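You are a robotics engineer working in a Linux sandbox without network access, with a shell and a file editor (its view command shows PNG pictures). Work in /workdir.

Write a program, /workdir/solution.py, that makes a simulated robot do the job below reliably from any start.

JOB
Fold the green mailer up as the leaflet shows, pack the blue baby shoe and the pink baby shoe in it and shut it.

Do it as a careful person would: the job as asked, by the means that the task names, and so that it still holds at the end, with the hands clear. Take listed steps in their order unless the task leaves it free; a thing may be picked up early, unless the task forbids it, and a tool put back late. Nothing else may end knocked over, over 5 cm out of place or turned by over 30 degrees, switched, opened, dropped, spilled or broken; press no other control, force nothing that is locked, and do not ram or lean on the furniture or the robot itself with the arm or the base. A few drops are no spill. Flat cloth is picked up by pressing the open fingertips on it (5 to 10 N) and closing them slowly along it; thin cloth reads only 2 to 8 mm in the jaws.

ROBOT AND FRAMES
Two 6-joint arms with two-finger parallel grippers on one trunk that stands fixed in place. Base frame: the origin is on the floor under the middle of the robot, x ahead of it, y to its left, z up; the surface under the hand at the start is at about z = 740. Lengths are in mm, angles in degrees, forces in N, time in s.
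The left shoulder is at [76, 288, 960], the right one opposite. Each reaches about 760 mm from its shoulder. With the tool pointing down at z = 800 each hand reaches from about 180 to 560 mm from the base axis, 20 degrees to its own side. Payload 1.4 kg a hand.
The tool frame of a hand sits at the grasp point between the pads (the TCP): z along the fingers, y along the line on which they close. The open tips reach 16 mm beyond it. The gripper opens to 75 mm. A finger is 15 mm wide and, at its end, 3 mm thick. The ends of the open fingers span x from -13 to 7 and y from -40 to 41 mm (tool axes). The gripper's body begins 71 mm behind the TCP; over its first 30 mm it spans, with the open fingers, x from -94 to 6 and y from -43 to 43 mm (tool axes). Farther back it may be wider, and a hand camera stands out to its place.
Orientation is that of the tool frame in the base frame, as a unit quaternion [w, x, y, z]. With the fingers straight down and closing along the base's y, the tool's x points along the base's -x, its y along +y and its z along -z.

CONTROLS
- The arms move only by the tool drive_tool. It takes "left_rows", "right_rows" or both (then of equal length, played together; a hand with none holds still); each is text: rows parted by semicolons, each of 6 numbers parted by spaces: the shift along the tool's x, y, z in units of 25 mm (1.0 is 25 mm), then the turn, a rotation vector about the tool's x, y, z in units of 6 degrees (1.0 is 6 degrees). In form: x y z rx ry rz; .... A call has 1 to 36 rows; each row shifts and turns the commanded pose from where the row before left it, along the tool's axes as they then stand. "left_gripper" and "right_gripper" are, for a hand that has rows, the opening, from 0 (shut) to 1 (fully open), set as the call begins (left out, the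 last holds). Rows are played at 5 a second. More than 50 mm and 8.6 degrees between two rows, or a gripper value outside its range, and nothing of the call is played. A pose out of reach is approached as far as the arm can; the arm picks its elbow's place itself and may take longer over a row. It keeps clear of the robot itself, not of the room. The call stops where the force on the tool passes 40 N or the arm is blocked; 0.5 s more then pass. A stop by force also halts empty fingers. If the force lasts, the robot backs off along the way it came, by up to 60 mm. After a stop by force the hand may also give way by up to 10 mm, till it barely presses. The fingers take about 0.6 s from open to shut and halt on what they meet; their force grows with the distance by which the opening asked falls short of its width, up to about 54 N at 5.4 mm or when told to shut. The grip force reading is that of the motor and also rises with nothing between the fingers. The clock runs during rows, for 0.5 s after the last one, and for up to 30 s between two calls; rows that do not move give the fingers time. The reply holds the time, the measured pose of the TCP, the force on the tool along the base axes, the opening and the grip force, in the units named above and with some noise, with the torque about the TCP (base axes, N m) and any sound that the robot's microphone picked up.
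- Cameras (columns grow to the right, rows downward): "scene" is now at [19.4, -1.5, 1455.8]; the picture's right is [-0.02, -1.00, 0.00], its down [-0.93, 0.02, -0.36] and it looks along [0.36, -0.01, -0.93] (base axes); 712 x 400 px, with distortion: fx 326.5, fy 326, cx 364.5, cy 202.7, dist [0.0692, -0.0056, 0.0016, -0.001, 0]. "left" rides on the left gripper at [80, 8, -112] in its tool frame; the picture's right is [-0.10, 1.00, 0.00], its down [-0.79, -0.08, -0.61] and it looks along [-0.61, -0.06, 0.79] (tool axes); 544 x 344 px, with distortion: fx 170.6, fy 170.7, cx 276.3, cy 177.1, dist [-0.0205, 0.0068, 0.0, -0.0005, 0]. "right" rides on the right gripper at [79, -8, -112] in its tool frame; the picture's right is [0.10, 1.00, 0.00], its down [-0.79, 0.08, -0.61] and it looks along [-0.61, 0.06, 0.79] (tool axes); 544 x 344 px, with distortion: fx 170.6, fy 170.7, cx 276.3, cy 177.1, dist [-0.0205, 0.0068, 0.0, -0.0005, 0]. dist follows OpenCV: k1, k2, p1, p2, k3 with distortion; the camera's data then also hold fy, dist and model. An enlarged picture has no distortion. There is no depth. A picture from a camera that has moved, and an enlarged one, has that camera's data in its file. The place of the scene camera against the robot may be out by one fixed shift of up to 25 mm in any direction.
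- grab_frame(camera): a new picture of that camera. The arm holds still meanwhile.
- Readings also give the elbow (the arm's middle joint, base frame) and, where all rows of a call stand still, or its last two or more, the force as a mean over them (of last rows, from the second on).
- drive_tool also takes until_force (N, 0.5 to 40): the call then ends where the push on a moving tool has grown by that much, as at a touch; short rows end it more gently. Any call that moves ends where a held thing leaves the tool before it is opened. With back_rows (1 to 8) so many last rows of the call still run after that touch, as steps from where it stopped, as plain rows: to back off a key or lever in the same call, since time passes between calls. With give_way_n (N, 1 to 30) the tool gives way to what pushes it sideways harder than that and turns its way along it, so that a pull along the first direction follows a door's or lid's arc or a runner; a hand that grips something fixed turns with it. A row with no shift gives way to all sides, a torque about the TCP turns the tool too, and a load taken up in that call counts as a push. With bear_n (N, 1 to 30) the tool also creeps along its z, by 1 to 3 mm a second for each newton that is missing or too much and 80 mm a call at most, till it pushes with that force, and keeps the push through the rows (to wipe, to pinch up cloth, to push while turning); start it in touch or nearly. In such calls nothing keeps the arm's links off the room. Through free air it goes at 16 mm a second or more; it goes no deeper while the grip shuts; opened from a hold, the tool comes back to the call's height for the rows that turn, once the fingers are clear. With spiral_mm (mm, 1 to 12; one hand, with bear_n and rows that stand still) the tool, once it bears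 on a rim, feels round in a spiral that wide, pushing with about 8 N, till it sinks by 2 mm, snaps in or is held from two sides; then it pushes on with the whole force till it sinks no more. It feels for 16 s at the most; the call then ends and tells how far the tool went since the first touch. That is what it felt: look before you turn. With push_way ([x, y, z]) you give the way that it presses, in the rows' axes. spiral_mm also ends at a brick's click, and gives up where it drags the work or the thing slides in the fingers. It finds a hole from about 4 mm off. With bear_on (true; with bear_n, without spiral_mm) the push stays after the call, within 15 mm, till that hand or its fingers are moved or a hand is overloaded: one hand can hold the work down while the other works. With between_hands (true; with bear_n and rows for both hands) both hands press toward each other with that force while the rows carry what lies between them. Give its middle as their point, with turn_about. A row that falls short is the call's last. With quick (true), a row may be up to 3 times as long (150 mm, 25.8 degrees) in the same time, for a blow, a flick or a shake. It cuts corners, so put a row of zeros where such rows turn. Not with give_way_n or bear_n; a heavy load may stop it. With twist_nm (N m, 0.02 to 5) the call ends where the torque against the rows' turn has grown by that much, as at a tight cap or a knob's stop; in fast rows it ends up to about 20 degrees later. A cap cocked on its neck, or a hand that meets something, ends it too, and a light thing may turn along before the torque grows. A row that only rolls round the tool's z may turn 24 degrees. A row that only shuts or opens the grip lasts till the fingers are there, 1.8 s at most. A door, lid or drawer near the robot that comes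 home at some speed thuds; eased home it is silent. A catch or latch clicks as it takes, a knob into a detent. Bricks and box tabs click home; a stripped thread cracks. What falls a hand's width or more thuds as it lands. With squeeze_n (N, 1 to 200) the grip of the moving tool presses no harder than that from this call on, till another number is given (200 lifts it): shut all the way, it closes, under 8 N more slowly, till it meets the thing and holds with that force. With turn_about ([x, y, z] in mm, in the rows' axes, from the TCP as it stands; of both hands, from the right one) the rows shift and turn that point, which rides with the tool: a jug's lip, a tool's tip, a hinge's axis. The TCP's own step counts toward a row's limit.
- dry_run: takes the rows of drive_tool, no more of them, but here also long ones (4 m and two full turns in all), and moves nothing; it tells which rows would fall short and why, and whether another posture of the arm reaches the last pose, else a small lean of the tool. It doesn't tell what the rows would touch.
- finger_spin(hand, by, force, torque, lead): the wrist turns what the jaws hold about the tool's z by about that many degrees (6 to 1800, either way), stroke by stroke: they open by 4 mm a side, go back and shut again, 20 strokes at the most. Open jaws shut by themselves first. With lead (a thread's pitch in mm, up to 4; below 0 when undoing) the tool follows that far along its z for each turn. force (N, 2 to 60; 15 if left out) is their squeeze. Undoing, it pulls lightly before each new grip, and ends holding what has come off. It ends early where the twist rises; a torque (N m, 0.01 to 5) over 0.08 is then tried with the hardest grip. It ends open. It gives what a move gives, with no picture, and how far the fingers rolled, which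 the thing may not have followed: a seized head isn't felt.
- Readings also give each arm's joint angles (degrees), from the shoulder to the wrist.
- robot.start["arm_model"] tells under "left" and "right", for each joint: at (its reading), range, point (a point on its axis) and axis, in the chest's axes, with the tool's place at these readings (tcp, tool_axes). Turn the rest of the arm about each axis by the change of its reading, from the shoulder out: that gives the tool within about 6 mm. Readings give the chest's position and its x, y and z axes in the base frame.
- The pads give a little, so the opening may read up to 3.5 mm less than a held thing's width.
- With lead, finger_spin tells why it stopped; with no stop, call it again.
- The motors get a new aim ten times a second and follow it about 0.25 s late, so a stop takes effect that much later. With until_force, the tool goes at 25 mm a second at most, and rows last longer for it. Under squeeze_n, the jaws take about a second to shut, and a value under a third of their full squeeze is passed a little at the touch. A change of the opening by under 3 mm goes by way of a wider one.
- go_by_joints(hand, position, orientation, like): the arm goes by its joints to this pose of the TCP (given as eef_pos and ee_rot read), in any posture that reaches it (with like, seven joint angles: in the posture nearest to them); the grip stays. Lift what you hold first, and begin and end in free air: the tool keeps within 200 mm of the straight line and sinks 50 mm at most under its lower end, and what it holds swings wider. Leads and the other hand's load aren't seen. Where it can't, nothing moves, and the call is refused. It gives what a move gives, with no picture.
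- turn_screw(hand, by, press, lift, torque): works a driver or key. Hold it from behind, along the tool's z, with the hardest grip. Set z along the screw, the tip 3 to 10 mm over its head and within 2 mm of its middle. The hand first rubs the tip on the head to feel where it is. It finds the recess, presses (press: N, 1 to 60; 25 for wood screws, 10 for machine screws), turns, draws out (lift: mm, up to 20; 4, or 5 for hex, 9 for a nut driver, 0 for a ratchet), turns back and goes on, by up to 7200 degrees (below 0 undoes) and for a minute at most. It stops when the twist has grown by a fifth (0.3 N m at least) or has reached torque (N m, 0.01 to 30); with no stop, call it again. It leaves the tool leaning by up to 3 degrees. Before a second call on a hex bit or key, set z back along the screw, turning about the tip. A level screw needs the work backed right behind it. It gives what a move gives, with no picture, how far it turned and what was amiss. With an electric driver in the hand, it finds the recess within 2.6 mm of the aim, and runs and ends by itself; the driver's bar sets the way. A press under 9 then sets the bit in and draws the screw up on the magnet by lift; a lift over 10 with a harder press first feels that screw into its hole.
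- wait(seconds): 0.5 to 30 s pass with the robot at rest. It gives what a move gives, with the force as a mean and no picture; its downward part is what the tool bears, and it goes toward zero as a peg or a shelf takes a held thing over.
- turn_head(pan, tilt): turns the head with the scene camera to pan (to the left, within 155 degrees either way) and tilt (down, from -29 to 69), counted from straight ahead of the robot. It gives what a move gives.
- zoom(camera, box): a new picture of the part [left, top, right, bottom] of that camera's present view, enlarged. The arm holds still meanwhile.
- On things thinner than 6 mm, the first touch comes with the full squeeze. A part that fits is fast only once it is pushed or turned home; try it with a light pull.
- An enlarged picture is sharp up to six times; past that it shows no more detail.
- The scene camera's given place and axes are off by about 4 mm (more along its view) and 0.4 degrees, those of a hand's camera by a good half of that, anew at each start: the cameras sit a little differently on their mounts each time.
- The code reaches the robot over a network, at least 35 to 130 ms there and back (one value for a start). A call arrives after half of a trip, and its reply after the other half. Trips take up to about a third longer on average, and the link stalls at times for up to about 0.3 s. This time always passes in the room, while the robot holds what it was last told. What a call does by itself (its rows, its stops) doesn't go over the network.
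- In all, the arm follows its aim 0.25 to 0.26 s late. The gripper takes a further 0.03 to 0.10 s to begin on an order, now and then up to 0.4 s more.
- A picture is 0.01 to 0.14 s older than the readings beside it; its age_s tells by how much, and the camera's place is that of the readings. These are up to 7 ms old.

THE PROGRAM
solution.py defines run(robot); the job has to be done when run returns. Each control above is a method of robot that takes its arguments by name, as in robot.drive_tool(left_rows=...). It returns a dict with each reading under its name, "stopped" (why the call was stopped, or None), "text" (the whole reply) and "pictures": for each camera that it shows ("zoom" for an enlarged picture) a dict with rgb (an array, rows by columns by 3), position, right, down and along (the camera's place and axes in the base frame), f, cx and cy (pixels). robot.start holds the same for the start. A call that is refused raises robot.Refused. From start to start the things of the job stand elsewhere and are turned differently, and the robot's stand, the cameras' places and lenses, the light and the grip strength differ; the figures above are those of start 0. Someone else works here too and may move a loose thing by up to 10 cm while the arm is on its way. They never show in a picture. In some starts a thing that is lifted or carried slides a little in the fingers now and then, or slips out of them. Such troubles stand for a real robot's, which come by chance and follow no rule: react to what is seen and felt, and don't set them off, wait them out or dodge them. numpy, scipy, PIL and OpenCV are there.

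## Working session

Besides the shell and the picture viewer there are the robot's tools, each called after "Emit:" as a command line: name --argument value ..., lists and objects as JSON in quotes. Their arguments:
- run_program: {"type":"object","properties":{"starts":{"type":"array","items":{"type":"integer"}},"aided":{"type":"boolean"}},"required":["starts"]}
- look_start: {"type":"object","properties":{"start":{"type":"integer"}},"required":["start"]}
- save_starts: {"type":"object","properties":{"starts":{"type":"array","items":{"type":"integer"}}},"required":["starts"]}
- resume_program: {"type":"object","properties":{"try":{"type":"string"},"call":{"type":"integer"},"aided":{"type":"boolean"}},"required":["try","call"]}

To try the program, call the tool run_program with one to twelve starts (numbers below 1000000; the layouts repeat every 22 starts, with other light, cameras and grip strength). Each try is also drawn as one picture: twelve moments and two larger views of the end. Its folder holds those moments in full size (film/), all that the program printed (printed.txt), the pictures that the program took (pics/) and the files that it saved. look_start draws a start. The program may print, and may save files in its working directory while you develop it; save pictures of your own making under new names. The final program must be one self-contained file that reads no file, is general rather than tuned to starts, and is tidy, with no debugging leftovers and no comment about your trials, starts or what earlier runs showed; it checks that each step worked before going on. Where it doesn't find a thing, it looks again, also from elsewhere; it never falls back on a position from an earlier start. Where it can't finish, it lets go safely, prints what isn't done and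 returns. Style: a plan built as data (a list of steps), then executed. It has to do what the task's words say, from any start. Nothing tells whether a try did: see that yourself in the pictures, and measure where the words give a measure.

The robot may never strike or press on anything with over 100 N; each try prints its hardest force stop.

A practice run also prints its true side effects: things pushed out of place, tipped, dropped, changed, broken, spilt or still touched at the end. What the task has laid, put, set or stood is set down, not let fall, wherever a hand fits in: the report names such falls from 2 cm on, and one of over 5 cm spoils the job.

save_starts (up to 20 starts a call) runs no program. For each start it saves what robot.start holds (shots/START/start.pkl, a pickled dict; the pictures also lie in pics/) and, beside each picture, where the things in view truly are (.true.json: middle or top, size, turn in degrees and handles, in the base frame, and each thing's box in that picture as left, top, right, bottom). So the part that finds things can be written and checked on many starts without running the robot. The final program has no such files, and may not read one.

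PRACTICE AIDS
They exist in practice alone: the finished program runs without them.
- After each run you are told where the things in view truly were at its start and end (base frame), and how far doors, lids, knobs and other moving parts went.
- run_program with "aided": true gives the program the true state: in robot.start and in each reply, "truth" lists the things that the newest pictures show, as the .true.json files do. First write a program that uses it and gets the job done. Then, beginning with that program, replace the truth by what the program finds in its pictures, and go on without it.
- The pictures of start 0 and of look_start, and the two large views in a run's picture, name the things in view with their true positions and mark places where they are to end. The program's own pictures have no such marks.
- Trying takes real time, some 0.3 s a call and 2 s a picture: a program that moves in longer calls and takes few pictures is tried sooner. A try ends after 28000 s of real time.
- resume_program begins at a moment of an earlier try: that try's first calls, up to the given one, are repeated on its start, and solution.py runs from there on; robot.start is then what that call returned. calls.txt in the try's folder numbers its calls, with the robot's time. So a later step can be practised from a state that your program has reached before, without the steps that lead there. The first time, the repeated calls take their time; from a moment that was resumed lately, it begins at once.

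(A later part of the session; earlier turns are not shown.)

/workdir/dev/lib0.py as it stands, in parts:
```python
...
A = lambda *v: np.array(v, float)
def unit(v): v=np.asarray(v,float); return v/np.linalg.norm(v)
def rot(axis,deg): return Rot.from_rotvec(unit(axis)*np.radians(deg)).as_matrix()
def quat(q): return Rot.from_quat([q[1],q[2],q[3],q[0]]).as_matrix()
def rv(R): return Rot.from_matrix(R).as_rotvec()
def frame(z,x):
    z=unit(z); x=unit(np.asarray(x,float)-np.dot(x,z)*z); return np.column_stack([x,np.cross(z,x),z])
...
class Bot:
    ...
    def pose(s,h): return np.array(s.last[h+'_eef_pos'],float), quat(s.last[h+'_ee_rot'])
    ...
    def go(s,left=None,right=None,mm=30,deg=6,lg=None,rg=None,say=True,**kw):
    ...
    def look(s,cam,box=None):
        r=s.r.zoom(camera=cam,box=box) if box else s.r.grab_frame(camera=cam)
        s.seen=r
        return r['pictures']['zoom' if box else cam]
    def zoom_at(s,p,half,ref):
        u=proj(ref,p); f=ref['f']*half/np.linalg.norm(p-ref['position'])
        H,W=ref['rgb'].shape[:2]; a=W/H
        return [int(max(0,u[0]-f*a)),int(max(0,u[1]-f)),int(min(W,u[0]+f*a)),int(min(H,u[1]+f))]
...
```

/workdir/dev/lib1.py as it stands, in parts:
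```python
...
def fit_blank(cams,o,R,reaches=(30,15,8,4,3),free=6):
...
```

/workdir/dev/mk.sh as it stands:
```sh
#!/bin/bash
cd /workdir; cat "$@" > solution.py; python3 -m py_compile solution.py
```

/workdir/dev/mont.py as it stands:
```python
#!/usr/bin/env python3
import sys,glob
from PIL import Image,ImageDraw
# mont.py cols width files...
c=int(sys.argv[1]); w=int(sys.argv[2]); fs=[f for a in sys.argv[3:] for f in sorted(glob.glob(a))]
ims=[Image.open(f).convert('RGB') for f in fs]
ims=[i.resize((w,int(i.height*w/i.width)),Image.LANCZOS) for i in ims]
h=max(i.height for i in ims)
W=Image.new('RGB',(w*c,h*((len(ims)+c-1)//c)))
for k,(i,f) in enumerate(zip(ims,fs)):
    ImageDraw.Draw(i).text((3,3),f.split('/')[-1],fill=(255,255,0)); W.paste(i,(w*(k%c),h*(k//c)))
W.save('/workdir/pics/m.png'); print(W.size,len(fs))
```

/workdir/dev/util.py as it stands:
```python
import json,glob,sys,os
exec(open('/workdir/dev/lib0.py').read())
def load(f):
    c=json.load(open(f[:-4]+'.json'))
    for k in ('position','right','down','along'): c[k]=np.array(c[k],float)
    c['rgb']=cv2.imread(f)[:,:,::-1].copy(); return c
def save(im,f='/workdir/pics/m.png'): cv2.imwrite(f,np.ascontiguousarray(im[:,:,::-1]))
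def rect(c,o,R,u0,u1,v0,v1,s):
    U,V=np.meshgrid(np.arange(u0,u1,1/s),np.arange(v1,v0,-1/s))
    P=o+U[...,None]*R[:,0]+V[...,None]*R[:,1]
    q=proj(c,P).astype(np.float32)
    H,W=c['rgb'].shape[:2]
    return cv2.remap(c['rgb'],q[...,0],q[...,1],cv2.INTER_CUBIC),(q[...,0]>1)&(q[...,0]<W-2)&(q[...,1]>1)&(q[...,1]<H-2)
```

```bash
cd /workdir; find . -name cal.pkl; cat > dev/t1.py <<'E'
exec(open('/workdir/dev/util.py').read()); exec(open('/workdir/dev/lib1.py').read())
for f in sorted(glob.glob('runs/*/cal.pkl')):
    out,model,T=pickle.load(open(f,'rb'))
    pts=[t for t in T if t['name']=='green mailer'][0]
    o=A(*pts['centre'])+[0,0,.3];R=rot([0,0,1],pts['yaw']); print(f,o,pts['yaw'])
    for h,cmd,seen,last,c in out:
        p,Q,n,e=fit_blank([c],o,R)
        D=R@Q.T # true = D*(read-p)+o
        tp=A(*last[h+'_eef_pos']); tR=quat(last[h+'_ee_rot'])
        dp=D@(tp-p)+o-tp; w=np.degrees(rv(D))
        print(h[0],n,'%.2f'%e,tp,'dp',dp,'w',w,'tool dp',tR.T@dp,'w',tR.T@w,'q',np.round(last[h+'_joint angles']))
E
python3 dev/t1.py
```

```text
./runs/006_start34/cal.pkl
./runs/006_start12/cal.pkl
runs/006_start12/cal.pkl [386.  -37.  741.3] -80.0
l 144 0.36 [398.8  46.8 900.9] dp [ 1.4  3.  -2.2] w [ 2.9 -0.6 -1.8] tool dp [-1.4  3.   2.2] w [-2.9 -0.6  1.8] q [33. 44.  0. 61. 74. 90. 33.]
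l 86 0.18 [396.5  48.8 852.2] dp [ 0.9  3.7 -3.1] w [ 2.8 -0.7 -2. ] tool dp [-0.9  3.7  3.1] w [-2.9 -0.7  2. ] q [33. 46.  0. 70. 65. 90. 33.]
l 139 0.31 [400.4  47.9 898.2] dp [ 1.2  2.2 -2.8] w [ 3.  -0.4 -1.9] tool dp [-1.2  2.3  2.8] w [-3.  -0.4  1.9] q [33. 45.  0. 60. 75. 90. 33.]
l 107 0.22 [376.7 100.6 878.2] dp [ 2.9  4.  -0.9] w [ 3.1 -0.1 -1.6] tool dp [0.7 4.9 0.9] w [-2.3  2.1  1.6] q [ 33.  36.   0.  80.  64.  90. -11.]
l 129 0.26 [378.3 100.5 878.8] dp [ 3.5  3.5 -0.5] w [ 3.1 -0.3 -1.6] tool dp [3.5 3.5 0.5] w [-0.3  3.1  1.6] q [ 37.  32.   0.  86.  62.  90. -52.]
l 130 0.16 [377.1 101.2 858.7] dp [ 1.   3.1 -4.7] w [ 3.3  0.1 -1.2] tool dp [5.  1.  2.5] w [0.6 3.3 1. ] q [ 26.  20.   0. 110.  36.  63. -60.]
l 129 0.21 [377.5 101.4 857.6] dp [ 0.3  0.8 -7.4] w [ 3.1  0.5 -0.9] tool dp [6.1 0.4 4.1] w [0.9 3.1 0.2] q [ 18.  18.   0. 120.  23.  44. -63.]
l 148 0.30 [380.2  98.8 861.3] dp [-0.8 -0.  -6.5] w [ 3.  -0.  -1.5] tool dp [0.8 3.3 5.6] w [-3.   0.8  1.3] q [ 18.  28.   0. 103.  38.  60.  20.]
l 134 0.18 [375.6  50.3 859.6] dp [ 1.1  5.4 -2.1] w [ 3.1 -0.8 -0.8] tool dp [0.2 5.5 2.3] w [-2.3 -0.8  2.3] q [ 43.  21.   0. 110.  26. 110.  38.]
l 102 0.18 [330.8  49.7 860. ] dp [ 1.   4.2 -3.4] w [ 2.8 -1.7 -2.4] tool dp [-1.9  4.2  3. ] w [-3.3 -1.7  1.6] q [35. 46.  0. 72. 75. 81. 34.]
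l 76 0.18 [423.4  15.1 858.2] dp [-2.8  4.3 -7.6] w [ 3.2 -0.1 -2. ] tool dp [2.1 4.5 7.8] w [-3.4 -0.   1.7] q [34. 66.  0. 32. 86. 86. 34.]
l 122 0.21 [389.9  21.3 879.3] dp [-0.4  3.8 -5.1] w [ 3.2 -0.7 -2.1] tool dp [-2.8  2.5  5.1] w [-2.  -2.9  1.7] q [33. 47.  0. 63. 76. 86. 77.]
r 161 0.24 [398.1 -49.1 900.6] dp [ 0.2  3.3 -1.3] w [ 0.2 -1.2 -2.6] tool dp [-0.2  3.3  1.3] w [-0.1 -1.2  2.6] q [33. 44.  0. 62. 74. 90. 32.]
r 122 0.25 [396.  -50.8 852.9] dp [-0.2  3.  -1.2] w [ 0.1 -1.2 -2.6] tool dp [0.2 3.  1.3] w [-0.1 -1.2  2.5] q [33. 45.  0. 70. 64. 90. 33.]
r 164 0.23 [396.6 -49.6 897. ] dp [ 0.3  2.8 -2.6] w [ 0.  -1.1 -2.7] tool dp [-0.4  2.8  2.6] w [-0.  -1.1  2.7] q [33. 44.  0. 62. 74. 90. 33.]
r 128 0.34 [ 377.3 -100.2  878.6] dp [-1.8  2.6 -1.3] w [ 0.  -1.2 -2.9] tool dp [-0.5  3.1  1.3] w [ 0.8 -0.9  2.9] q [ 33.  36.   0.  81.  64.  90. -11.]
r 153 0.24 [377.  -99.3 878.5] dp [-2.2  2.1 -0.2] w [ 0.  -0.9 -3. ] tool dp [-2.1  2.3  0.2] w [ 0.9 -0.1  3. ] q [ 38.  32.   0.  87.  62.  90. -52.]
r 121 0.19 [ 377.7 -101.7  858.3] dp [-2.5 -0.7  0.6] w [-0.2  0.3 -2.4] tool dp [ 0.4  2.5 -0.9] w [0.9 0.2 2.2] q [ 26.  20.   0. 110.  36.  63. -60.]
r 108 0.15 [ 377.  -101.6  858.2] dp [-2.1 -1.4  1.4] w [-0.5  1.1 -1.6] tool dp [-0.1  2.1 -2. ] w [0.5 0.4 1.8] q [ 18.  18.   0. 120.  23.  44. -63.]
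r 112 0.25 [379.4 -98.6 861.7] dp [-1.1  1.9  0.1] w [-0.2 -0.1 -2.3] tool dp [1.  1.7 0.9] w [ 0.3 -1.3  1.8] q [ 18.  28.   0. 103.  38.  60.  19.]
r 145 0.19 [376.7 -51.5 860.5] dp [-1.   2.6  1. ] w [ 1.3 -1.1 -2.5] tool dp [ 0.4  2.6 -1.4] w [ 0.2 -1.1  2.8] q [ 42.  20.   0. 110.  26. 110.  38.]
r 107 0.22 [332.3 -50.2 859.2] dp [ 1.8  3.6 -3.7] w [-0.4 -1.7 -2.5] tool dp [-2.8  3.6  3.1] w [-0.3 -1.7  2.5] q [35. 46.  0. 73. 74. 81. 34.]
r 101 0.23 [423. -18. 860.] dp [ 2.4  5.2 -1.7] w [-0.  -1.5 -2.6] tool dp [-2.5  5.2  1.5] w [-0.3 -1.6  2.6] q [33. 66.  0. 32. 86. 86. 34.]
r 155 0.24 [390.6 -21.9 881. ] dp [ 2.4  3.3 -2.8] w [-0.8 -1.1 -2.6] tool dp [0.3 4.3 2.5] w [-0.5 -1.1  2.7] q [33. 47.  0. 63. 76. 86. 77.]
runs/006_start34/cal.pkl [386.  -37.  741.3] -80.0
l 142 0.31 [400.4  50.9 899.8] dp [ 1.3  2.  -0.6] w [ 3.2 -0.8 -1.6] tool dp [-1.3  2.   0.6] w [-3.1 -0.7  1.7] q [33. 44.  0. 62. 73. 90. 32.]
l 94 0.22 [398.4  50.1 852.8] dp [ 1.9  2.7 -0.4] w [ 3.3 -0.7 -1.4] tool dp [-1.8  2.7  0.3] w [-3.4 -0.6  1.4] q [33. 46.  0. 69. 65. 90. 33.]
l 142 0.29 [398.7  49.5 898.5] dp [ 2.6  3.6 -1.7] w [ 3.2 -0.6 -1.4] tool dp [-2.6  3.6  1.6] w [-3.2 -0.6  1.4] q [33. 44.  0. 62. 74. 90. 33.]
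l 109 0.23 [376.8 101.6 878.5] dp [4.4 4.1 0.9] w [ 3.1 -0.5 -1.4] tool dp [-0.3  6.  -0.9] w [-2.5  1.8  1.4] q [ 33.  36.   0.  81.  64.  90. -11.]
l 135 0.28 [377.1 101.3 878.6] dp [5.9 3.1 1.2] w [ 2.9 -0.6 -1.4] tool dp [ 3.   6.  -1.2] w [-0.6  2.9  1.4] q [ 37.  32.   0.  88.  61.  90. -52.]
l 131 0.17 [377.4 102.1 858.8] dp [ 3.1  3.5 -3.8] w [ 3.1 -0.1 -0.9] tool dp [4.9 3.2 1.5] w [0.3 3.1 0.8] q [ 26.  20.   0. 110.  36.  63. -60.]
l 138 0.21 [377.1 101.8 858. ] dp [ 2.8  2.2 -6.7] w [ 2.9  0.4 -0.5] tool dp [6.5 2.9 2.7] w [ 0.6  2.9 -0. ] q [ 17.  18.   0. 120.  23.  43. -64.]
l 149 0.24 [380.3  99.2 861.4] dp [-0.5 -0.4 -5.2] w [ 3.2 -0.1 -1.2] tool dp [0.6 2.4 4.6] w [-3.2  0.6  1.1] q [ 17.  28.   0. 104.  38.  60.  20.]
l 139 0.16 [377.8  51.1 861.1] dp [ 0.6  3.9 -1.5] w [ 3.1 -1.1 -0.7] tool dp [0.3 3.9 1.6] w [-2.4 -1.   2.2] q [ 42.  20.   0. 110.  26. 110.  38.]
l 102 0.16 [332.2  50.3 859.6] dp [ 1.7  3.4 -1.8] w [ 3.  -1.8 -2.3] tool dp [-2.2  3.4  1.2] w [-3.5 -1.8  1.4] q [35. 46.  0. 72. 75. 81. 34.]
l 77 0.16 [431.1  13.9 857.3] dp [-3.2  3.9 -7.4] w [ 3.6 -0.2 -1.8] tool dp [2.6 4.2 7.5] w [-3.7 -0.2  1.5] q [33. 67.  0. 30. 85. 86. 34.]
l 121 0.19 [393.8  21.5 880.4] dp [-0.6  1.2 -3.3] w [ 3.5 -0.7 -2. ] tool dp [-0.7  1.   3.3] w [-2.2 -3.1  1.6] q [33. 47.  0. 62. 76. 86. 77.]
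r 164 0.25 [399.2 -48.9 900.8] dp [-5.4  1.9 -0.8] w [-0.1 -1.1 -2.6] tool dp [5.4 2.  0.8] w [ 0.1 -1.1  2.6] q [33. 44.  0. 61. 74. 90. 33.]
r 132 0.20 [398.8 -49.5 852.3] dp [-5.8  1.8 -0.4] w [-0.  -1.  -2.5] tool dp [5.8 1.8 0.5] w [ 0.  -1.   2.5] q [33. 46.  0. 69. 65. 90. 33.]
r 164 0.24 [399.6 -47.8 897.2] dp [-5.1  1.2 -2. ] w [-0.1 -1.  -2.7] tool dp [5.1 1.3 2. ] w [ 0.1 -1.   2.7] q [33. 45.  0. 60. 74. 90. 33.]
r 133 0.29 [378.1 -99.9 878.7] dp [-5.  -2.  -0.6] w [-0.3 -1.1 -2.7] tool dp [5.  2.  0.7] w [ 0.9 -0.6  2.8] q [ 33.  36.   0.  80.  64.  90. -11.]
r 163 0.18 [378.  -99.9 879.9] dp [-1.7 -3.6  0.9] w [-0.2 -1.  -2.9] tool dp [ 3.6  1.6 -0.9] w [1.  0.2 2.9] q [ 37.  32.   0.  87.  62.  90. -52.]
r 126 0.17 [ 378.2 -102.1  859.3] dp [-2.5 -5.3 -1.4] w [-0.5  0.  -2.2] tool dp [ 5.3  2.5 -1.4] w [1.1 0.5 1.9] q [ 26.  20.   0. 110.  36.  63. -60.]
r 113 0.15 [ 378.2 -101.8  858.3] dp [-3.  -5.5 -2.9] w [-0.6  0.7 -1.8] tool dp [ 5.9  2.9 -2.3] w [0.9 0.6 1.7] q [ 18.  18.   0. 120.  23.  44. -63.]
r 125 0.29 [379.7 -98.8 862. ] dp [-6.9  0.1  0.2] w [-0.4 -0.1 -2.1] tool dp [ 6.9  0.3 -0.1] w [ 0.4 -1.2  1.8] q [ 18.  28.   0. 103.  38.  60.  20.]
r 146 0.17 [376.9 -50.2 861.2] dp [-7.2  1.7 -0.8] w [ 1.1 -0.9 -2.3] tool dp [ 6.6  1.7 -2.9] w [ 0.2 -1.   2.6] q [ 42.  20.   0. 110.  26. 110.  38.]
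r 109 0.16 [330.6 -51.  860.7] dp [-3.5  2.4 -1.7] w [-0.6 -1.5 -2.4] tool dp [2.9 2.4 2.6] w [-0.1 -1.5  2.4] q [35. 46.  0. 73. 75. 81. 34.]
r 107 0.26 [422.1 -16.6 860.2] dp [-3.9  3.5 -1.4] w [-0.2 -1.4 -2.5] tool dp [3.8 3.4 1.8] w [-0.1 -1.4  2.5] q [33. 66.  0. 32. 86. 86. 34.]
r 160 0.21 [390.2 -21.1 881.4] dp [-2.1  5.2 -1.6] w [-0.6 -1.  -2.6] tool dp [5.  2.3 1.8] w [-0.5 -0.9  2.7] q [33. 46.  0. 64. 76. 86. 77.]
```

```bash
cd /workdir; cat > dev/lib2.py <<'E'
J=[0,1,3,4,5,6]
def rodr(w,a):
    K=np.array([[0,-w[2],w[1]],[w[2],0,-w[0]],[-w[1],w[0],0]]); return np.eye(3)+np.sin(a)*K+(1-np.cos(a))*K@K
class Chain:
    def __init__(s,start,h):
        m=start['arm_model'][h]; o=A(*start['chest position'])
        s.at=np.array(m['at'])[J]; s.lim=np.array(m['range'])[J]
        s.pt=np.array(m['point'])[J]+o; s.ax=np.array([unit(m['axis'][j]) for j in J])
        s.tcp=A(*m['tcp'])+o; s.R=Rot.from_matrix(np.array(m['tool_axes']).T).as_matrix()
    def fk(s,q):
        R=np.eye(3);t=np.zeros(3);P=[];W=[]
        for a,w,p in zip(np.radians(q-s.at),s.ax,s.pt):
            P.append(R@p+t);W.append(R@w)
            Q=rodr(w,a); t=t+R@(p-Q@p); R=R@Q
        return R@s.tcp+t,R@s.R,np.array(P),np.array(W)
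    def ik(s,p,R,q):
        q=np.array(q,float)
        for i in range(40):
            a,B,P,W=s.fk(q); e=np.r_[p-a,150*rv(R@B.T)]
            if np.abs(e).max()<.05: break
            Jm=np.r_[np.cross(W,a-P).T,150*W.T]
            d=np.degrees(np.linalg.solve(Jm.T@Jm+25*np.eye(6),Jm.T@e)); q=q+d*min(1,20/np.abs(d).max())
            q[2]=max(q[2],-10)
        return q,(min((q-s.lim[:,0]).min(),(s.lim[:,1]-q).min()) if np.abs(e).max()<1 else -99)
E
cat > dev/t1.py <<'E'
for f in ('util','lib1','lib2'): exec(open(f'/workdir/dev/{f}.py').read())
np.set_printoptions(precision=2)
for f in sorted(glob.glob('runs/006*/cal.pkl')):
    out,model,T=pickle.load(open(f,'rb'))
    pts=[t for t in T if t['name']=='green mailer'][0]
    o=A(*pts['centre'])+[0,0,.3];R=rot([0,0,1],pts['yaw']); print(f,o,pts['yaw'])
    for H in ('left','right'):
        ch=Chain({'arm_model':model,'chest position':out[0][3]['chest position']},H); D_=[]
        for h,cmd,seen,last,c in out:
            if h!=H: continue
            p,Q,n,e=fit_blank([c],o,R); D=R@Q.T
            tp=A(*last[h+'_eef_pos']); tR=quat(last[h+'_ee_rot']); q=np.array(last[h+'_joint angles'])[J]
            a,B,P,W=ch.fk(q)
            D_.append((q,tp,tR,D@(tp-p)+o-tp,rv(D),P,W,a-tp,tR.T@(c['position']-tp)))
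        print('fk err',np.abs([d[7] for d in D_]).max(0),'cam',D_[0][8],D_[5][8])
        def res(x,flex):
            r=[]
            for q,tp,tR,dp,w,P,W,_,_ in D_:
                dq=np.radians(x[:6]).copy()
                if flex:
                    dq+=np.radians(x[12:18])*np.einsum('ij,ij->i',np.cross(P[5]*.5+tp*.5-P,A(0,0,-1)),W)/300
                mp=(np.cross(W,tp-P)*dq[:,None]).sum(0)+tR@x[6:9]; mw=(W*dq[:,None]).sum(0)+tR@np.radians(x[9:12])
                r+=[dp-mp,(w-mw)*200]
            return np.r_[np.ravel(r),x[:6]*.1,x[6:9]*.1,x[9:12]*2,x[12:]*.1]
        for flex in (0,1):
            r=least_squares(res,np.zeros(18),args=(flex,)); e=r.fun[:len(D_)*6].reshape(-1,6)
            print(H,flex,r.x,'rms',e.std(0))
ch=Chain({'arm_model':model,'chest position':[0,0,960]},'left')
for z in (760,830,900):
  for lean in (0,15,30):
    s=''
    for xd in (-1,1):
        best=0
        for r in range(300,700,10):
            d=unit(A(1,-1,0)); p=A(60,300,z)+r*d
            Rr=frame(d*np.sin(np.radians(lean))+A(0,0,-np.cos(np.radians(lean))),d*xd if xd<0 else np.cross(d,[0,0,1]))
            q,m=ch.ik(p,Rr,[40,40,80,60,90,40 if xd<0 else 0])
            if m>3: best=r
        s+=' %d'%best
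    print(z,lean,s)
E
python3 dev/t1.py; cat > dev/t2.py <<'E'
for f in ('util','lib1','lib2'): exec(open(f'/workdir/dev/{f}.py').read())
ims=[]
for i in range(20):
    c=load(f'shots/{i}/pics/000_scene.png')
    im,m=rect(c,A(0,0,740),rot([0,0,1],-90),-700,700,50,950,0.28); im[~m]=0
    im=np.ascontiguousarray(im)
    for x in range(100,950,100): cv2.line(im,(186,int((950-x)*.28)),(206,int((950-x)*.28)),(255,0,0) if x%400 else (0,0,255),1)
    cv2.putText(im,str(i),(5,20),0,.6,(255,255,0),2); ims.append(im)
save(np.vstack([np.hstack(ims[k:k+4]) for k in range(0,20,4)]))
E
python3 dev/t2.py
```

```text
runs/006_start12/cal.pkl [386.  -37.  741.3] -80.0
fk err [0.33 0.72 0.54] cam [  78.62    7.47 -112.08] [  78.93    8.7  -111.75]
left 0 [ 0.87  1.31 -1.42  1.63  3.14 -0.95 -0.61 -0.7  -0.29  0.45 -0.14 -0.01  0.    0.    0.    0.    0.    0.  ] rms [1.09 1.25 1.02 0.49 1.27 0.59]
left 1 [ 0.84  0.63 -2.31  2.02  3.17 -0.96 -0.12 -0.57  1.13  0.41 -0.11  0.   -0.    0.5   0.71  2.13 -0.76  4.71] rms [0.82 0.87 0.96 0.86 1.   0.5 ]
fk err [0.65 0.64 0.8 ] cam [  79.96   -8.21 -112.71] [  79.41   -7.5  -112.55]
right 0 [ 0.37 -0.55  1.36 -1.77  0.7   2.98 -0.13 -0.05 -1.52 -0.1  -0.13  0.01  0.    0.    0.    0.    0.    0.  ] rms [0.8  0.58 1.15 0.76 0.81 0.48]
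right 1 [ 0.34 -2.12  1.79 -1.46  0.67  2.98  0.28  0.09 -0.26 -0.13 -0.11  0.01  0.    1.12 -0.78  1.9   1.06  5.99] rms [0.75 0.58 0.79 0.74 0.67 0.45]
runs/006_start34/cal.pkl [386.  -37.  741.3] -80.0
fk err [0.29 0.38 0.52] cam [  79.58    8.82 -112.16] [  80.4     7.95 -112.4 ]
left 0 [ 0.89  1.71 -2.04  1.78  3.1  -0.68  0.54 -0.01 -2.06  0.16 -0.27  0.    0.    0.    0.    0.    0.    0.  ] rms [1.49 1.38 1.39 0.52 1.21 0.71]
left 1 [ 0.87  0.99 -3.34  2.13  3.18 -0.69  1.01  0.13 -0.73  0.14 -0.23 -0.    0.    0.53  1.26  1.89 -1.22  4.1 ] rms [1.18 0.93 1.25 0.95 0.96 0.67]
fk err [0.64 0.38 0.47] cam [  78.8   -7.8 -112.8] [  79.04   -8.32 -112.42]
right 0 [ 0.39 -0.74  1.69 -1.93  0.74  2.9   4.94 -1.01 -2.26  0.03  0.06  0.01  0.    0.    0.    0.    0.    0.  ] rms [0.67 0.62 1.22 0.72 0.86 0.47]
right 1 [ 0.37 -2.74  2.08 -1.63  0.72  2.91  5.35 -0.83 -0.97 -0.04  0.08  0.01 -0.    1.43 -0.69  1.79  1.28  5.65] rms [0.51 0.61 0.63 0.78 0.7  0.41]
760 0  490 530
760 15  550 590
760 30  620 650
830 0  470 520
830 15  540 580
830 30  610 650
900 0  440 480
900 15  520 560
900 30  590 630
```

View /workdir/pics/m.png

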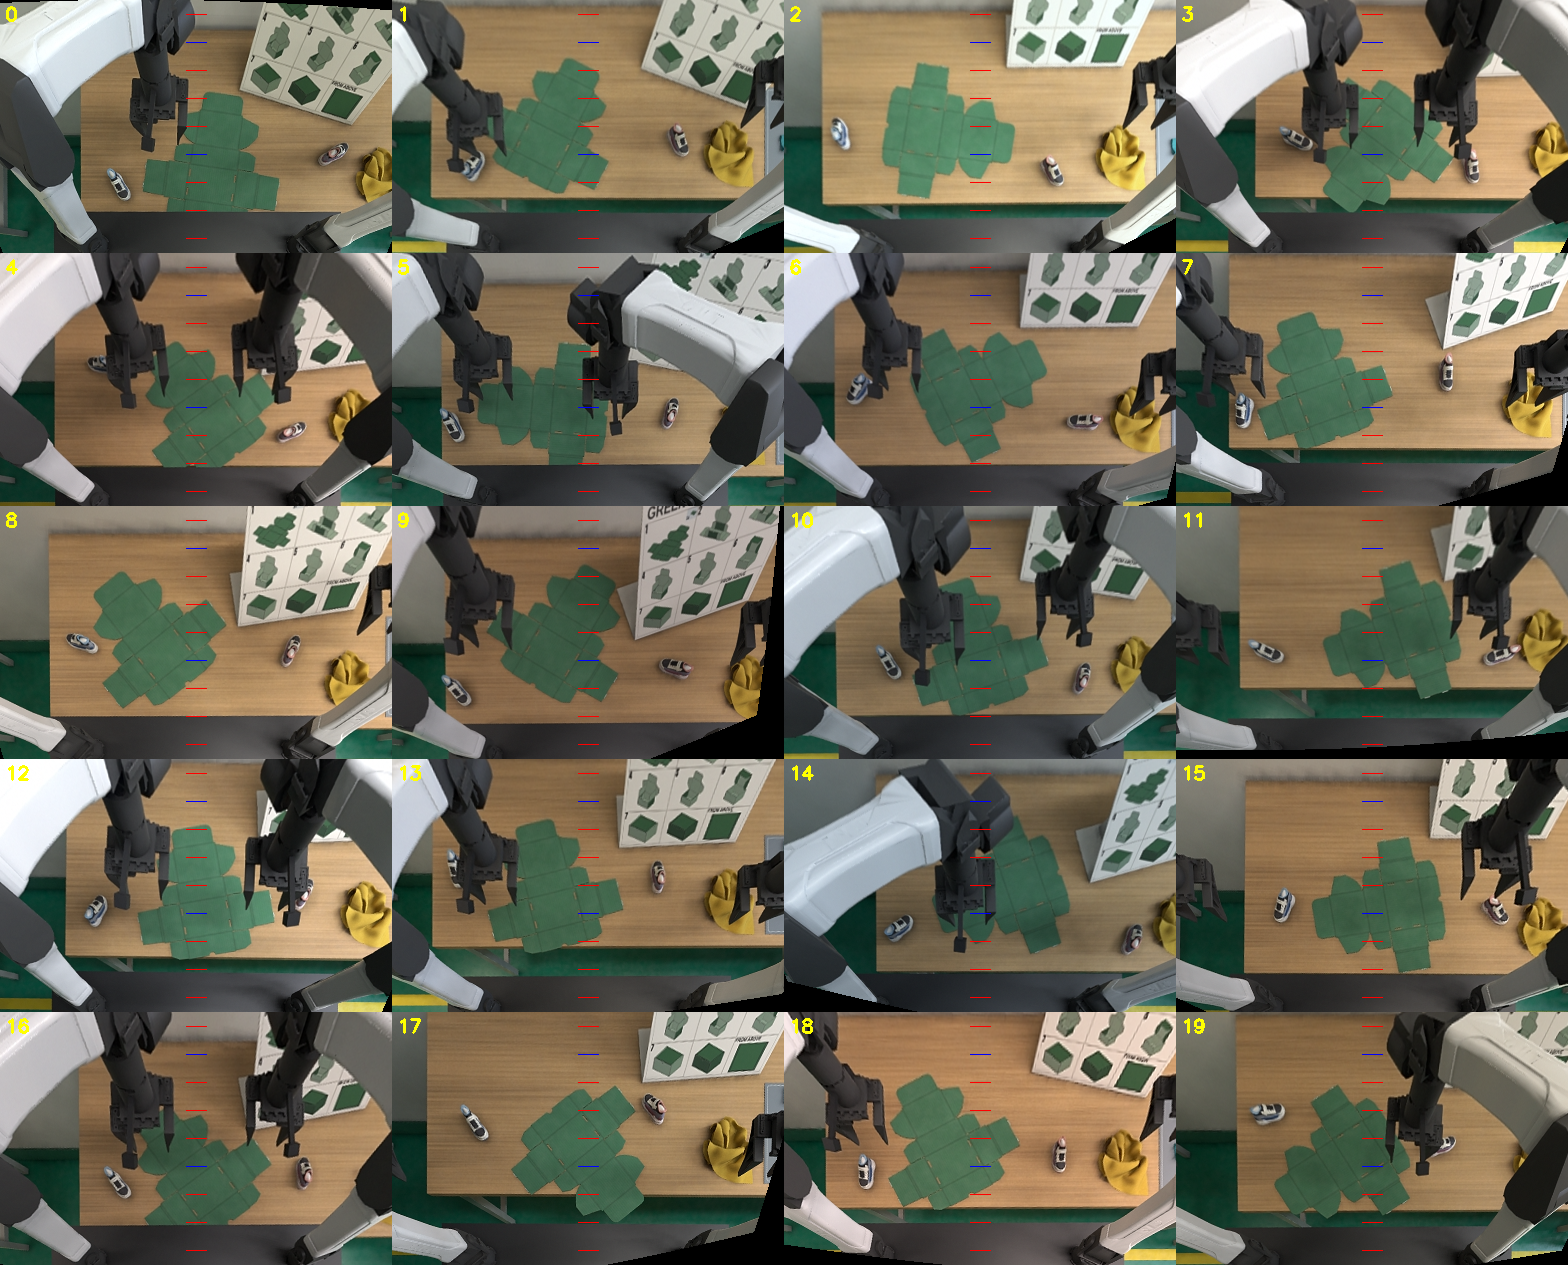

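```bash
cd /workdir; cat > dev/lib3.py <<'E'
from scipy.spatial.transform import Slerp
DQ={'left':A(0.87,1.4,-1.6,1.7,3.12,-0.85),'right':A(0.37,-0.6,1.45,-1.82,0.72,2.95)}
TIP=A(-1,0,16); Z=A(0,0,1)
def sd(a): return np.sin(np.radians(a))
def cd(a): return np.cos(np.radians(a))
class Rig(Bot):
    """poses are true poses of the shut fingertip, in the mailer frame"""
    def __init__(s,robot,o,yaw,state=None):
        Bot.__init__(s,robot)
        s.model=pickle.loads(MODEL) if 'arm_model' not in robot.start else robot.start
        s.ch={h:Chain(s.model,h) for h in s.cmd}
        s.q={h:np.array(s.last[h+'_joint angles'])[J] for h in s.cmd}
        s.o=A(o[0],o[1],740); s.R=rot(Z,yaw); s.bias={h:np.zeros(3) for h in s.cmd}
        s.aim={h:s.true(h) for h in s.cmd}
    def true(s,h):
        p,R=s.pose(h); q=np.array(s.last[h+'_joint angles'])[J]
        a,B,_,_=s.ch[h].fk(q); c,D,_,_=s.ch[h].fk(q+DQ[h])
        p=p+c-a; R=D
        return s.R.T@(p+R@TIP-s.o), s.R.T@R
    def read(s,h,p,R):
        R=s.R@R; p=s.o+s.R@(p+s.bias[h])-R@TIP
        q,m=s.ch[h].ik(p,R,s.q[h]); s.q[h]=q; s.minm=min(s.minm,m)
        return s.ch[h].fk(q-DQ[h])[:2]
    def move(s,left=None,right=None,mm=20,deg=5,rest=0,say=True,**kw):
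        paths={h:pa for h,pa in (('left',left),('right',right)) if pa is not None}
        out={h:[] for h in paths}; s.minm=999
        for i in range(max(map(len,paths.values()))):
            seg={}
            for h,pa in paths.items():
                p,R=s.aim[h]; w=pa[min(i,len(pa)-1)]
                q,Q=(A(*w),R) if len(w)==3 else (A(*w[0]),w[1])
                seg[h]=(p,R,q,rv(R.T@Q)); s.aim[h]=(q,Q)
            n=max(1,int(np.ceil(max(max(np.linalg.norm(q-p)/mm,np.degrees(np.linalg.norm(w))/deg) for p,R,q,w in seg.values()))))
            for h,(p,R,q,w) in seg.items():
                for k in range(1,n+1): out[h].append(s.read(h,p+(q-p)*k/n,R@Rot.from_rotvec(w*k/n).as_matrix()))
        for h in out: out[h]+=out[h][-1:]*rest
        if s.minm<1: print('!! joint margin',round(s.minm))
        s.go(**out,mm=49,deg=8.5,say=False,**kw)
        if 'out of reach' in s.last['text']: print([l for l in s.last['text'].split('\n') if 'reach' in l])
        if 'sound' in s.last['text'] or 'heard' in s.last['text']: print([l for l in s.last['text'].split('\n') if 'sound' in l or 'heard' in l])
        if say:
            for h in out:
                p,R=s.true(h); print('t%.0f'%s.last['time'],h[0],'aim',s.aim[h][0],'err',p-s.aim[h][0],'F',s.R.T@A(*s.last[h+'_wrist_force']),'w',s.last[h+'_gripper_width'])
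        return s.last
    def settle(s,*hands,n=3,tol=0.8):
        for i in range(n):
            e={h:s.true(h)[0]-s.aim[h][0] for h in hands}
            if max(np.abs(v).max() for v in e.values())<tol: break
            for h in hands: s.bias[h]-=e[h]*0.9
            s.move(**{h:[s.aim[h]] for h in hands},rest=1,say=False)
    def shot(s,p=(0,20,40),half=150,cam='scene'):
        if cam!='scene': c=s.look(cam,[72,0,472,253])
        else: c=s.look('scene',s.zoom_at(s.o+s.R@A(*p),half,s.scene))
        s.angles(); return c
    def angles(s):
        T=s.seen.get('truth',[]); ab=lambda n:''.join(w[0] for w in n.split()[2:-1])+n.split()[-1][:4]
        m=[t for t in T if t['name']=='green mailer']
        print('   ',' '.join('%s=%d'%(ab(t['name']),t['now']) for t in sorted(T,key=lambda t:t['name']) if 'now' in t and abs(t['now'])>.6),*[(t['centre'],t['yaw'],t['tilt']) for t in m])
def tool(lean,az,xaz):
    """fingers lean from straight down toward azimuth az; tool x toward azimuth xaz (mailer frame: 0=+u right, 90=+v lid)"""
    R=frame([0,0,-1],[cd(xaz),sd(xaz),0])
    return rot([sd(az),-cd(az),0],lean)@R
E
cat > dev/e.py <<'E'
def run(robot):
    b=Rig(robot,(386,-37),-80)
    robot.turn_head(pan=0,tilt=60); b.scene=b.look('scene')
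    RH=tool(15,150,-90); LH=tool(35,0,-90)
    b.move(right=[((30,0,60),RH)],left=[((-255,0,60),LH)],lg=0,rg=0)
    b.move(right=[(30,0,15)],left=[(-252,0,15)],rest=2); b.settle('left','right')
    for z in (8,4,0,-4,-8,-12):
        b.move(right=[(30,0,z)],rest=2)
    for z in (8,4,2,0,-2):
        b.move(left=[(-250,0,z)],rest=2)
    b.shot(cam='left')
    for u in (-244,-238,-232,-228):
        b.move(left=[(u,0,-1)],rest=2)
    b.shot(cam='left')
    b.move(left=[(-228,0,8),(-226,0,20)],mm=3,rest=2)
    b.shot(cam='left'); b.shot((-130,0,20),110)
E
dev/mk.sh dev/lib0.py dev/lib2.py dev/lib3.py dev/e.py; cat > dev/last.sh <<'E'
#!/bin/bash
# last.sh cols width [first-call-number]  : montage of the newest run's pictures
cd /workdir; d=$(ls -d runs/* | tail -1); fs=""
for f in $d/pics/*.png; do n=$(basename $f | cut -d_ -f1); if [ $((10#$n)) -ge ${3:-3} ]; then fs="$fs $f"; fi; done
dev/mont.py $1 $2 $fs; tail -1 $d/calls.txt; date
E
chmod +x dev/last.sh
```

```text
(no output)
```

Emit:
run_program --starts '[12]' --aided true

```text
start 12: the program ran to its end; ended at 28 s after 25 calls; force stops 0; side effects: shoe mailer is still touched; picture: runs/007_start12/film.png
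truly, at the start (base frame, mm): green mailer middle [386.0, -37.0, 741.0], turned -80.0 degrees; blue baby shoe middle [400.0, 349.0, 768.0], turned -22.0 degrees; green mailer inside top [390.0, -37.0, 743.0], turned -80.0 degrees; pink baby shoe middle [468.0, -381.0, 768.0], turned -26.0 degrees; green mailer right front ear middle [309.0, -167.0, 741.0], turned to -0.0 degrees (shut 90.0, open 0.0); green mailer left wall top middle [356.0, 125.0, 741.0], turned to 0.0 degrees (shut 90.0, open 0.0); green mailer left inner wall middle [349.0, 163.0, 741.0], turned to 0.0 degrees (shut 90.0, open 0.0); green mailer left outer wall middle [363.0, 86.0, 741.0], turned to -0.0 degrees (shut 90.0, open 0.0); green mailer left front ear middle [268.0, 57.0, 741.0], turned to -0.0 degrees (shut 90.0, open 0.0); green mailer front wall middle [288.0, -55.0, 741.0], turned to 0.0 degrees (shut 90.0, open 0.0); green mailer right outer wall middle [409.0, -160.0, 741.0], turned to 0.0 degrees (shut 90.0, open 0.0); green mailer right wall top middle [416.0, -199.0, 741.0], turned to 0.0 degrees (shut 90.0, open 0.0); green mailer right inner wall middle [423.0, -238.0, 741.0], turned to 0.0 degrees (shut 90.0, open 0.0); green mailer left back ear middle [463.0, 93.0, 741.0], turned to 0.0 degrees (shut 90.0, open 0.0); green mailer right back ear middle [504.0, -131.0, 741.0], turned to 0.0 degrees (shut 90.0, open 0.0); green mailer back wall middle [485.0, -19.0, 741.0], turned to -0.0 degrees (shut 90.0, open 0.0)
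truly, at the end (base frame, mm): green mailer middle [386.0, -37.0, 741.0], turned -80.0 degrees; blue baby shoe middle [400.0, 349.0, 768.0], turned -22.0 degrees; green mailer inside top [390.0, -36.0, 743.0], turned -80.0 degrees; pink baby shoe middle [468.0, -381.0, 768.0], turned -26.0 degrees; green mailer left inner wall middle [349.0, 164.0, 742.0], turned to 0.0 degrees (shut 90.0, open 0.0); green mailer left wall top middle [356.0, 125.0, 742.0], turned to -0.0 degrees (shut 90.0, open 0.0); green mailer right outer wall middle [409.0, -160.0, 741.0], turned to 0.0 degrees (shut 90.0, open 0.0); green mailer front wall middle [288.0, -55.0, 741.0], turned to 0.0 degrees (shut 90.0, open 0.0); green mailer back wall middle [485.0, -19.0, 741.0], turned to 0.0 degrees (shut 90.0, open 0.0); green mailer left outer wall middle [363.0, 86.0, 741.0], turned to 0.0 degrees (shut 90.0, open 0.0); green mailer right front ear middle [309.0, -167.0, 742.0], turned to 0.0 degrees (shut 90.0, open 0.0); green mailer right back ear middle [504.0, -131.0, 741.0], turned to 0.0 degrees (shut 90.0, open 0.0); green mailer right wall top middle [416.0, -199.0, 742.0], turned to -0.0 degrees (shut 90.0, open 0.0); green mailer left front ear middle [268.0, 57.0, 742.0], turned to 0.0 degrees (shut 90.0, open 0.0); green mailer left back ear middle [463.0, 93.0, 742.0], turned to 0.0 degrees (shut 90.0, open 0.0); green mailer right inner wall middle [423.0, -238.0, 742.0], turned to -0.0 degrees (shut 90.0, open 0.0)
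truly, parts that move: green mailer right front ear turns from 90 (shut) to 0 (open) degrees: -0 at the start, -0 to -0 on the way, 0 at the end; green mailer left wall top turns from 90 (shut) to 0 (open) degrees: 0 at the start, 0 to 0 on the way, -0 at the end; green mailer left inner wall turns from 90 (shut) to 0 (open) degrees: 0 at the start, 0 to 0 on the way, 0 at the end; green mailer left outer wall turns from 90 (shut) to 0 (open) degrees: -0 at the start, -0 to -0 on the way, 0 at the end; green mailer left front ear turns from 90 (shut) to 0 (open) degrees: -0 at the start, -0 to -0 on the way, 0 at the end; green mailer front wall turns from 90 (shut) to 0 (open) degrees: 0 at the start, 0 to 0 on the way, 0 at the end; green mailer right outer wall turns from 90 (shut) to 0 (open) degrees: 0 at the start, 0 to 0 on the way, 0 at the end; green mailer right wall top turns from 90 (shut) to 0 (open) degrees: 0 at the start, 0 to 0 on the way, -0 at the end
t4 l aim [-255.    0.   60.] err [-2.7 -2.5  1.7] F [-0.2  0.  -0.2] w 0.1
t4 r aim [30.  0. 60.] err [ 1.3 -0.7 -0.1] F [ 1.3 -1.5  0.6] w 0.0
t6 l aim [-252.    0.   15.] err [-1.6 -0.4 -0.1] F [-0.9 -0.4  1.8] w 0.1
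t6 r aim [30.  0. 15.] err [0.4 0.2 2. ] F [0.4 0.7 1.6] w 0.0
t8 r aim [30.  0.  8.] err [0.2 0.4 0.9] F [ 0.1 -0.3  0.7] w 0.0
t10 r aim [30.  0.  4.] err [ 1.  -0.7 -0.5] F [ 1.  -1.8  1.9] w 0.0
t11 r aim [30.  0.  0.] err [ 0.3 -0.9  1.8] F [ 1.6 -1.3  9.1] w 0.0
t12 r aim [30.  0. -4.] err [-0.  -1.3  4.8] F [ 3.6 -1.5 14.4] w 0.0
t13 r aim [30.  0. -8.] err [ 0.2 -1.8  7.9] F [ 5.2 -0.7 23.1] w 0.0
t14 r aim [ 30.   0. -12.] err [ 0.1 -2.3 11.1] F [ 6.1  0.1 28.7] w 0.0
t16 l aim [-250.    0.    8.] err [-0.6  0.3  0.1] F [0.2 0.5 1.6] w 0.1
t17 l aim [-250.    0.    4.] err [-0.6 -1.   0.3] F [-0.4  0.2  0.5] w 0.1
t18 l aim [-250.    0.    2.] err [-0.9 -1.4  1.3] F [0.3 0.2 1.6] w 0.1
t19 l aim [-250.    0.    0.] err [-0.7 -1.6  1.4] F [-0.4 -1.7  1.3] w 0.1
t20 l aim [-250.    0.   -2.] err [-0.6 -1.1  1.1] F [-0.5 -1.2  1.8] w 0.1
     ([386.0, -37.0, 741.0], -80.0, 0)
t22 l aim [-244.    0.   -1.] err [-0.5 -0.9  0.4] F [-0.4  0.7 -0.7] w 0.1
t23 l aim [-238.    0.   -1.] err [-2.7 -2.9  0.1] F [-6.3  0.2  7.8] w 0.1
t24 l aim [-232.    0.   -1.] err [-7.6 -3.2 -0.1] F [-13.6   1.9  13.7] w 0.1
t25 l aim [-228.    0.   -1.] err [-11.1  -3.3  -0.5] F [-19.    0.6  19.2] w 0.1
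     ([386.0, -37.0, 741.0], -80.0, 0)
t28 l aim [-226.    0.   20.] err [-0.8  1.  -2.9] F [ 0.3  0.1 -3.2] w 0.1
     ([386.0, -37.0, 741.0], -80.0, 0)
     ([386.0, -37.0, 741.0], -80.0, 0)
```

```bash
cd /workdir; dev/last.sh 2 600
```

```text
(1200, 762) 4
25 28.2 s zoom
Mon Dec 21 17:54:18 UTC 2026
```

View /workdir/pics/m.png

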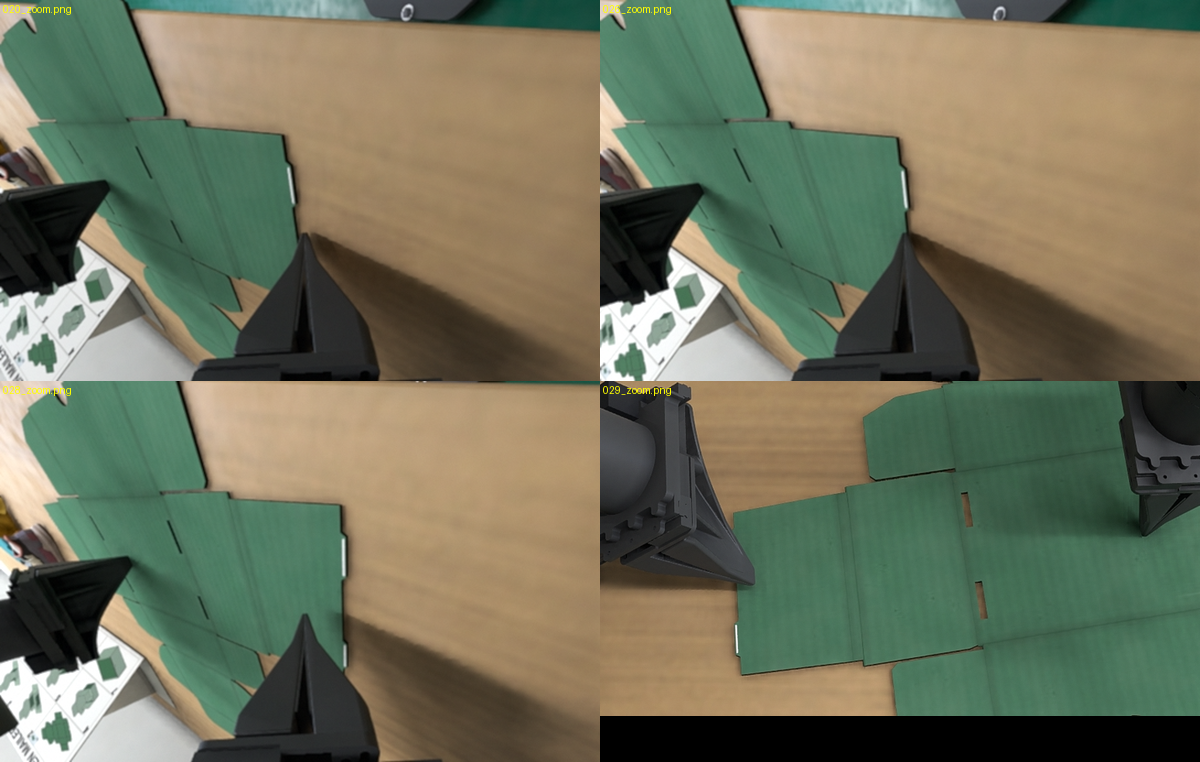

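```bash
cd /workdir; python3 - <<'E'
s=open('dev/lib3.py').read()
s=s.replace("s.aim={h:s.true(h) for h in s.cmd}","s.tip={h:TIP for h in s.cmd}; s.aim={h:s.true(h) for h in s.cmd}\n    def use(s,h,tip):\n        p,R=s.aim[h]; tip=A(*tip); s.aim[h]=(p+R@(tip-s.tip[h]),R); s.tip[h]=tip")
s=s.replace("p+R@TIP-s.o","p+R@s.tip[h]-s.o").replace("-R@TIP\n","-R@s.tip[h]\n")
open('dev/lib3.py','w').write(s)
E
cat > dev/e.py <<'E'
def run(robot):
    b=Rig(robot,(386,-37),-80)
    robot.turn_head(pan=0,tilt=60); b.scene=b.look('scene')
    RH=tool(15,150,-90)
    b.move(right=[((30,0,60),RH)],left=[((-255,0,60),tool(20,0,-90))],lg=0,rg=0,say=False)
    b.move(right=[(30,0,10)],rest=2,say=False); b.settle('right')
    b.move(right=[(30,0,-6)],rest=2)
    for w,lean in ((0,14),(30,10),(30,20),(30,35),(30,50)):
        print('--',w,lean)
        b.use('left',(-1,w/2,16))
        b.move(left=[((-250,0,20),tool(lean,0,-90))],lg=w/75,say=False)
        b.move(left=[(-246,0,6)],rest=2,say=False); b.settle('left')
        b.move(left=[(-246,0,-2)],rest=2)
        b.move(left=[(-233,0,-1)],rest=2,mm=4)
        b.move(left=[(-232,0,6),(-231,0,15)],mm=2,rest=2)
        b.shot(cam='left')
        b.move(left=[(-250,0,20)],say=False)
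E
dev/mk.sh dev/lib0.py dev/lib2.py dev/lib3.py dev/e.py
```

```text
(no output)
```

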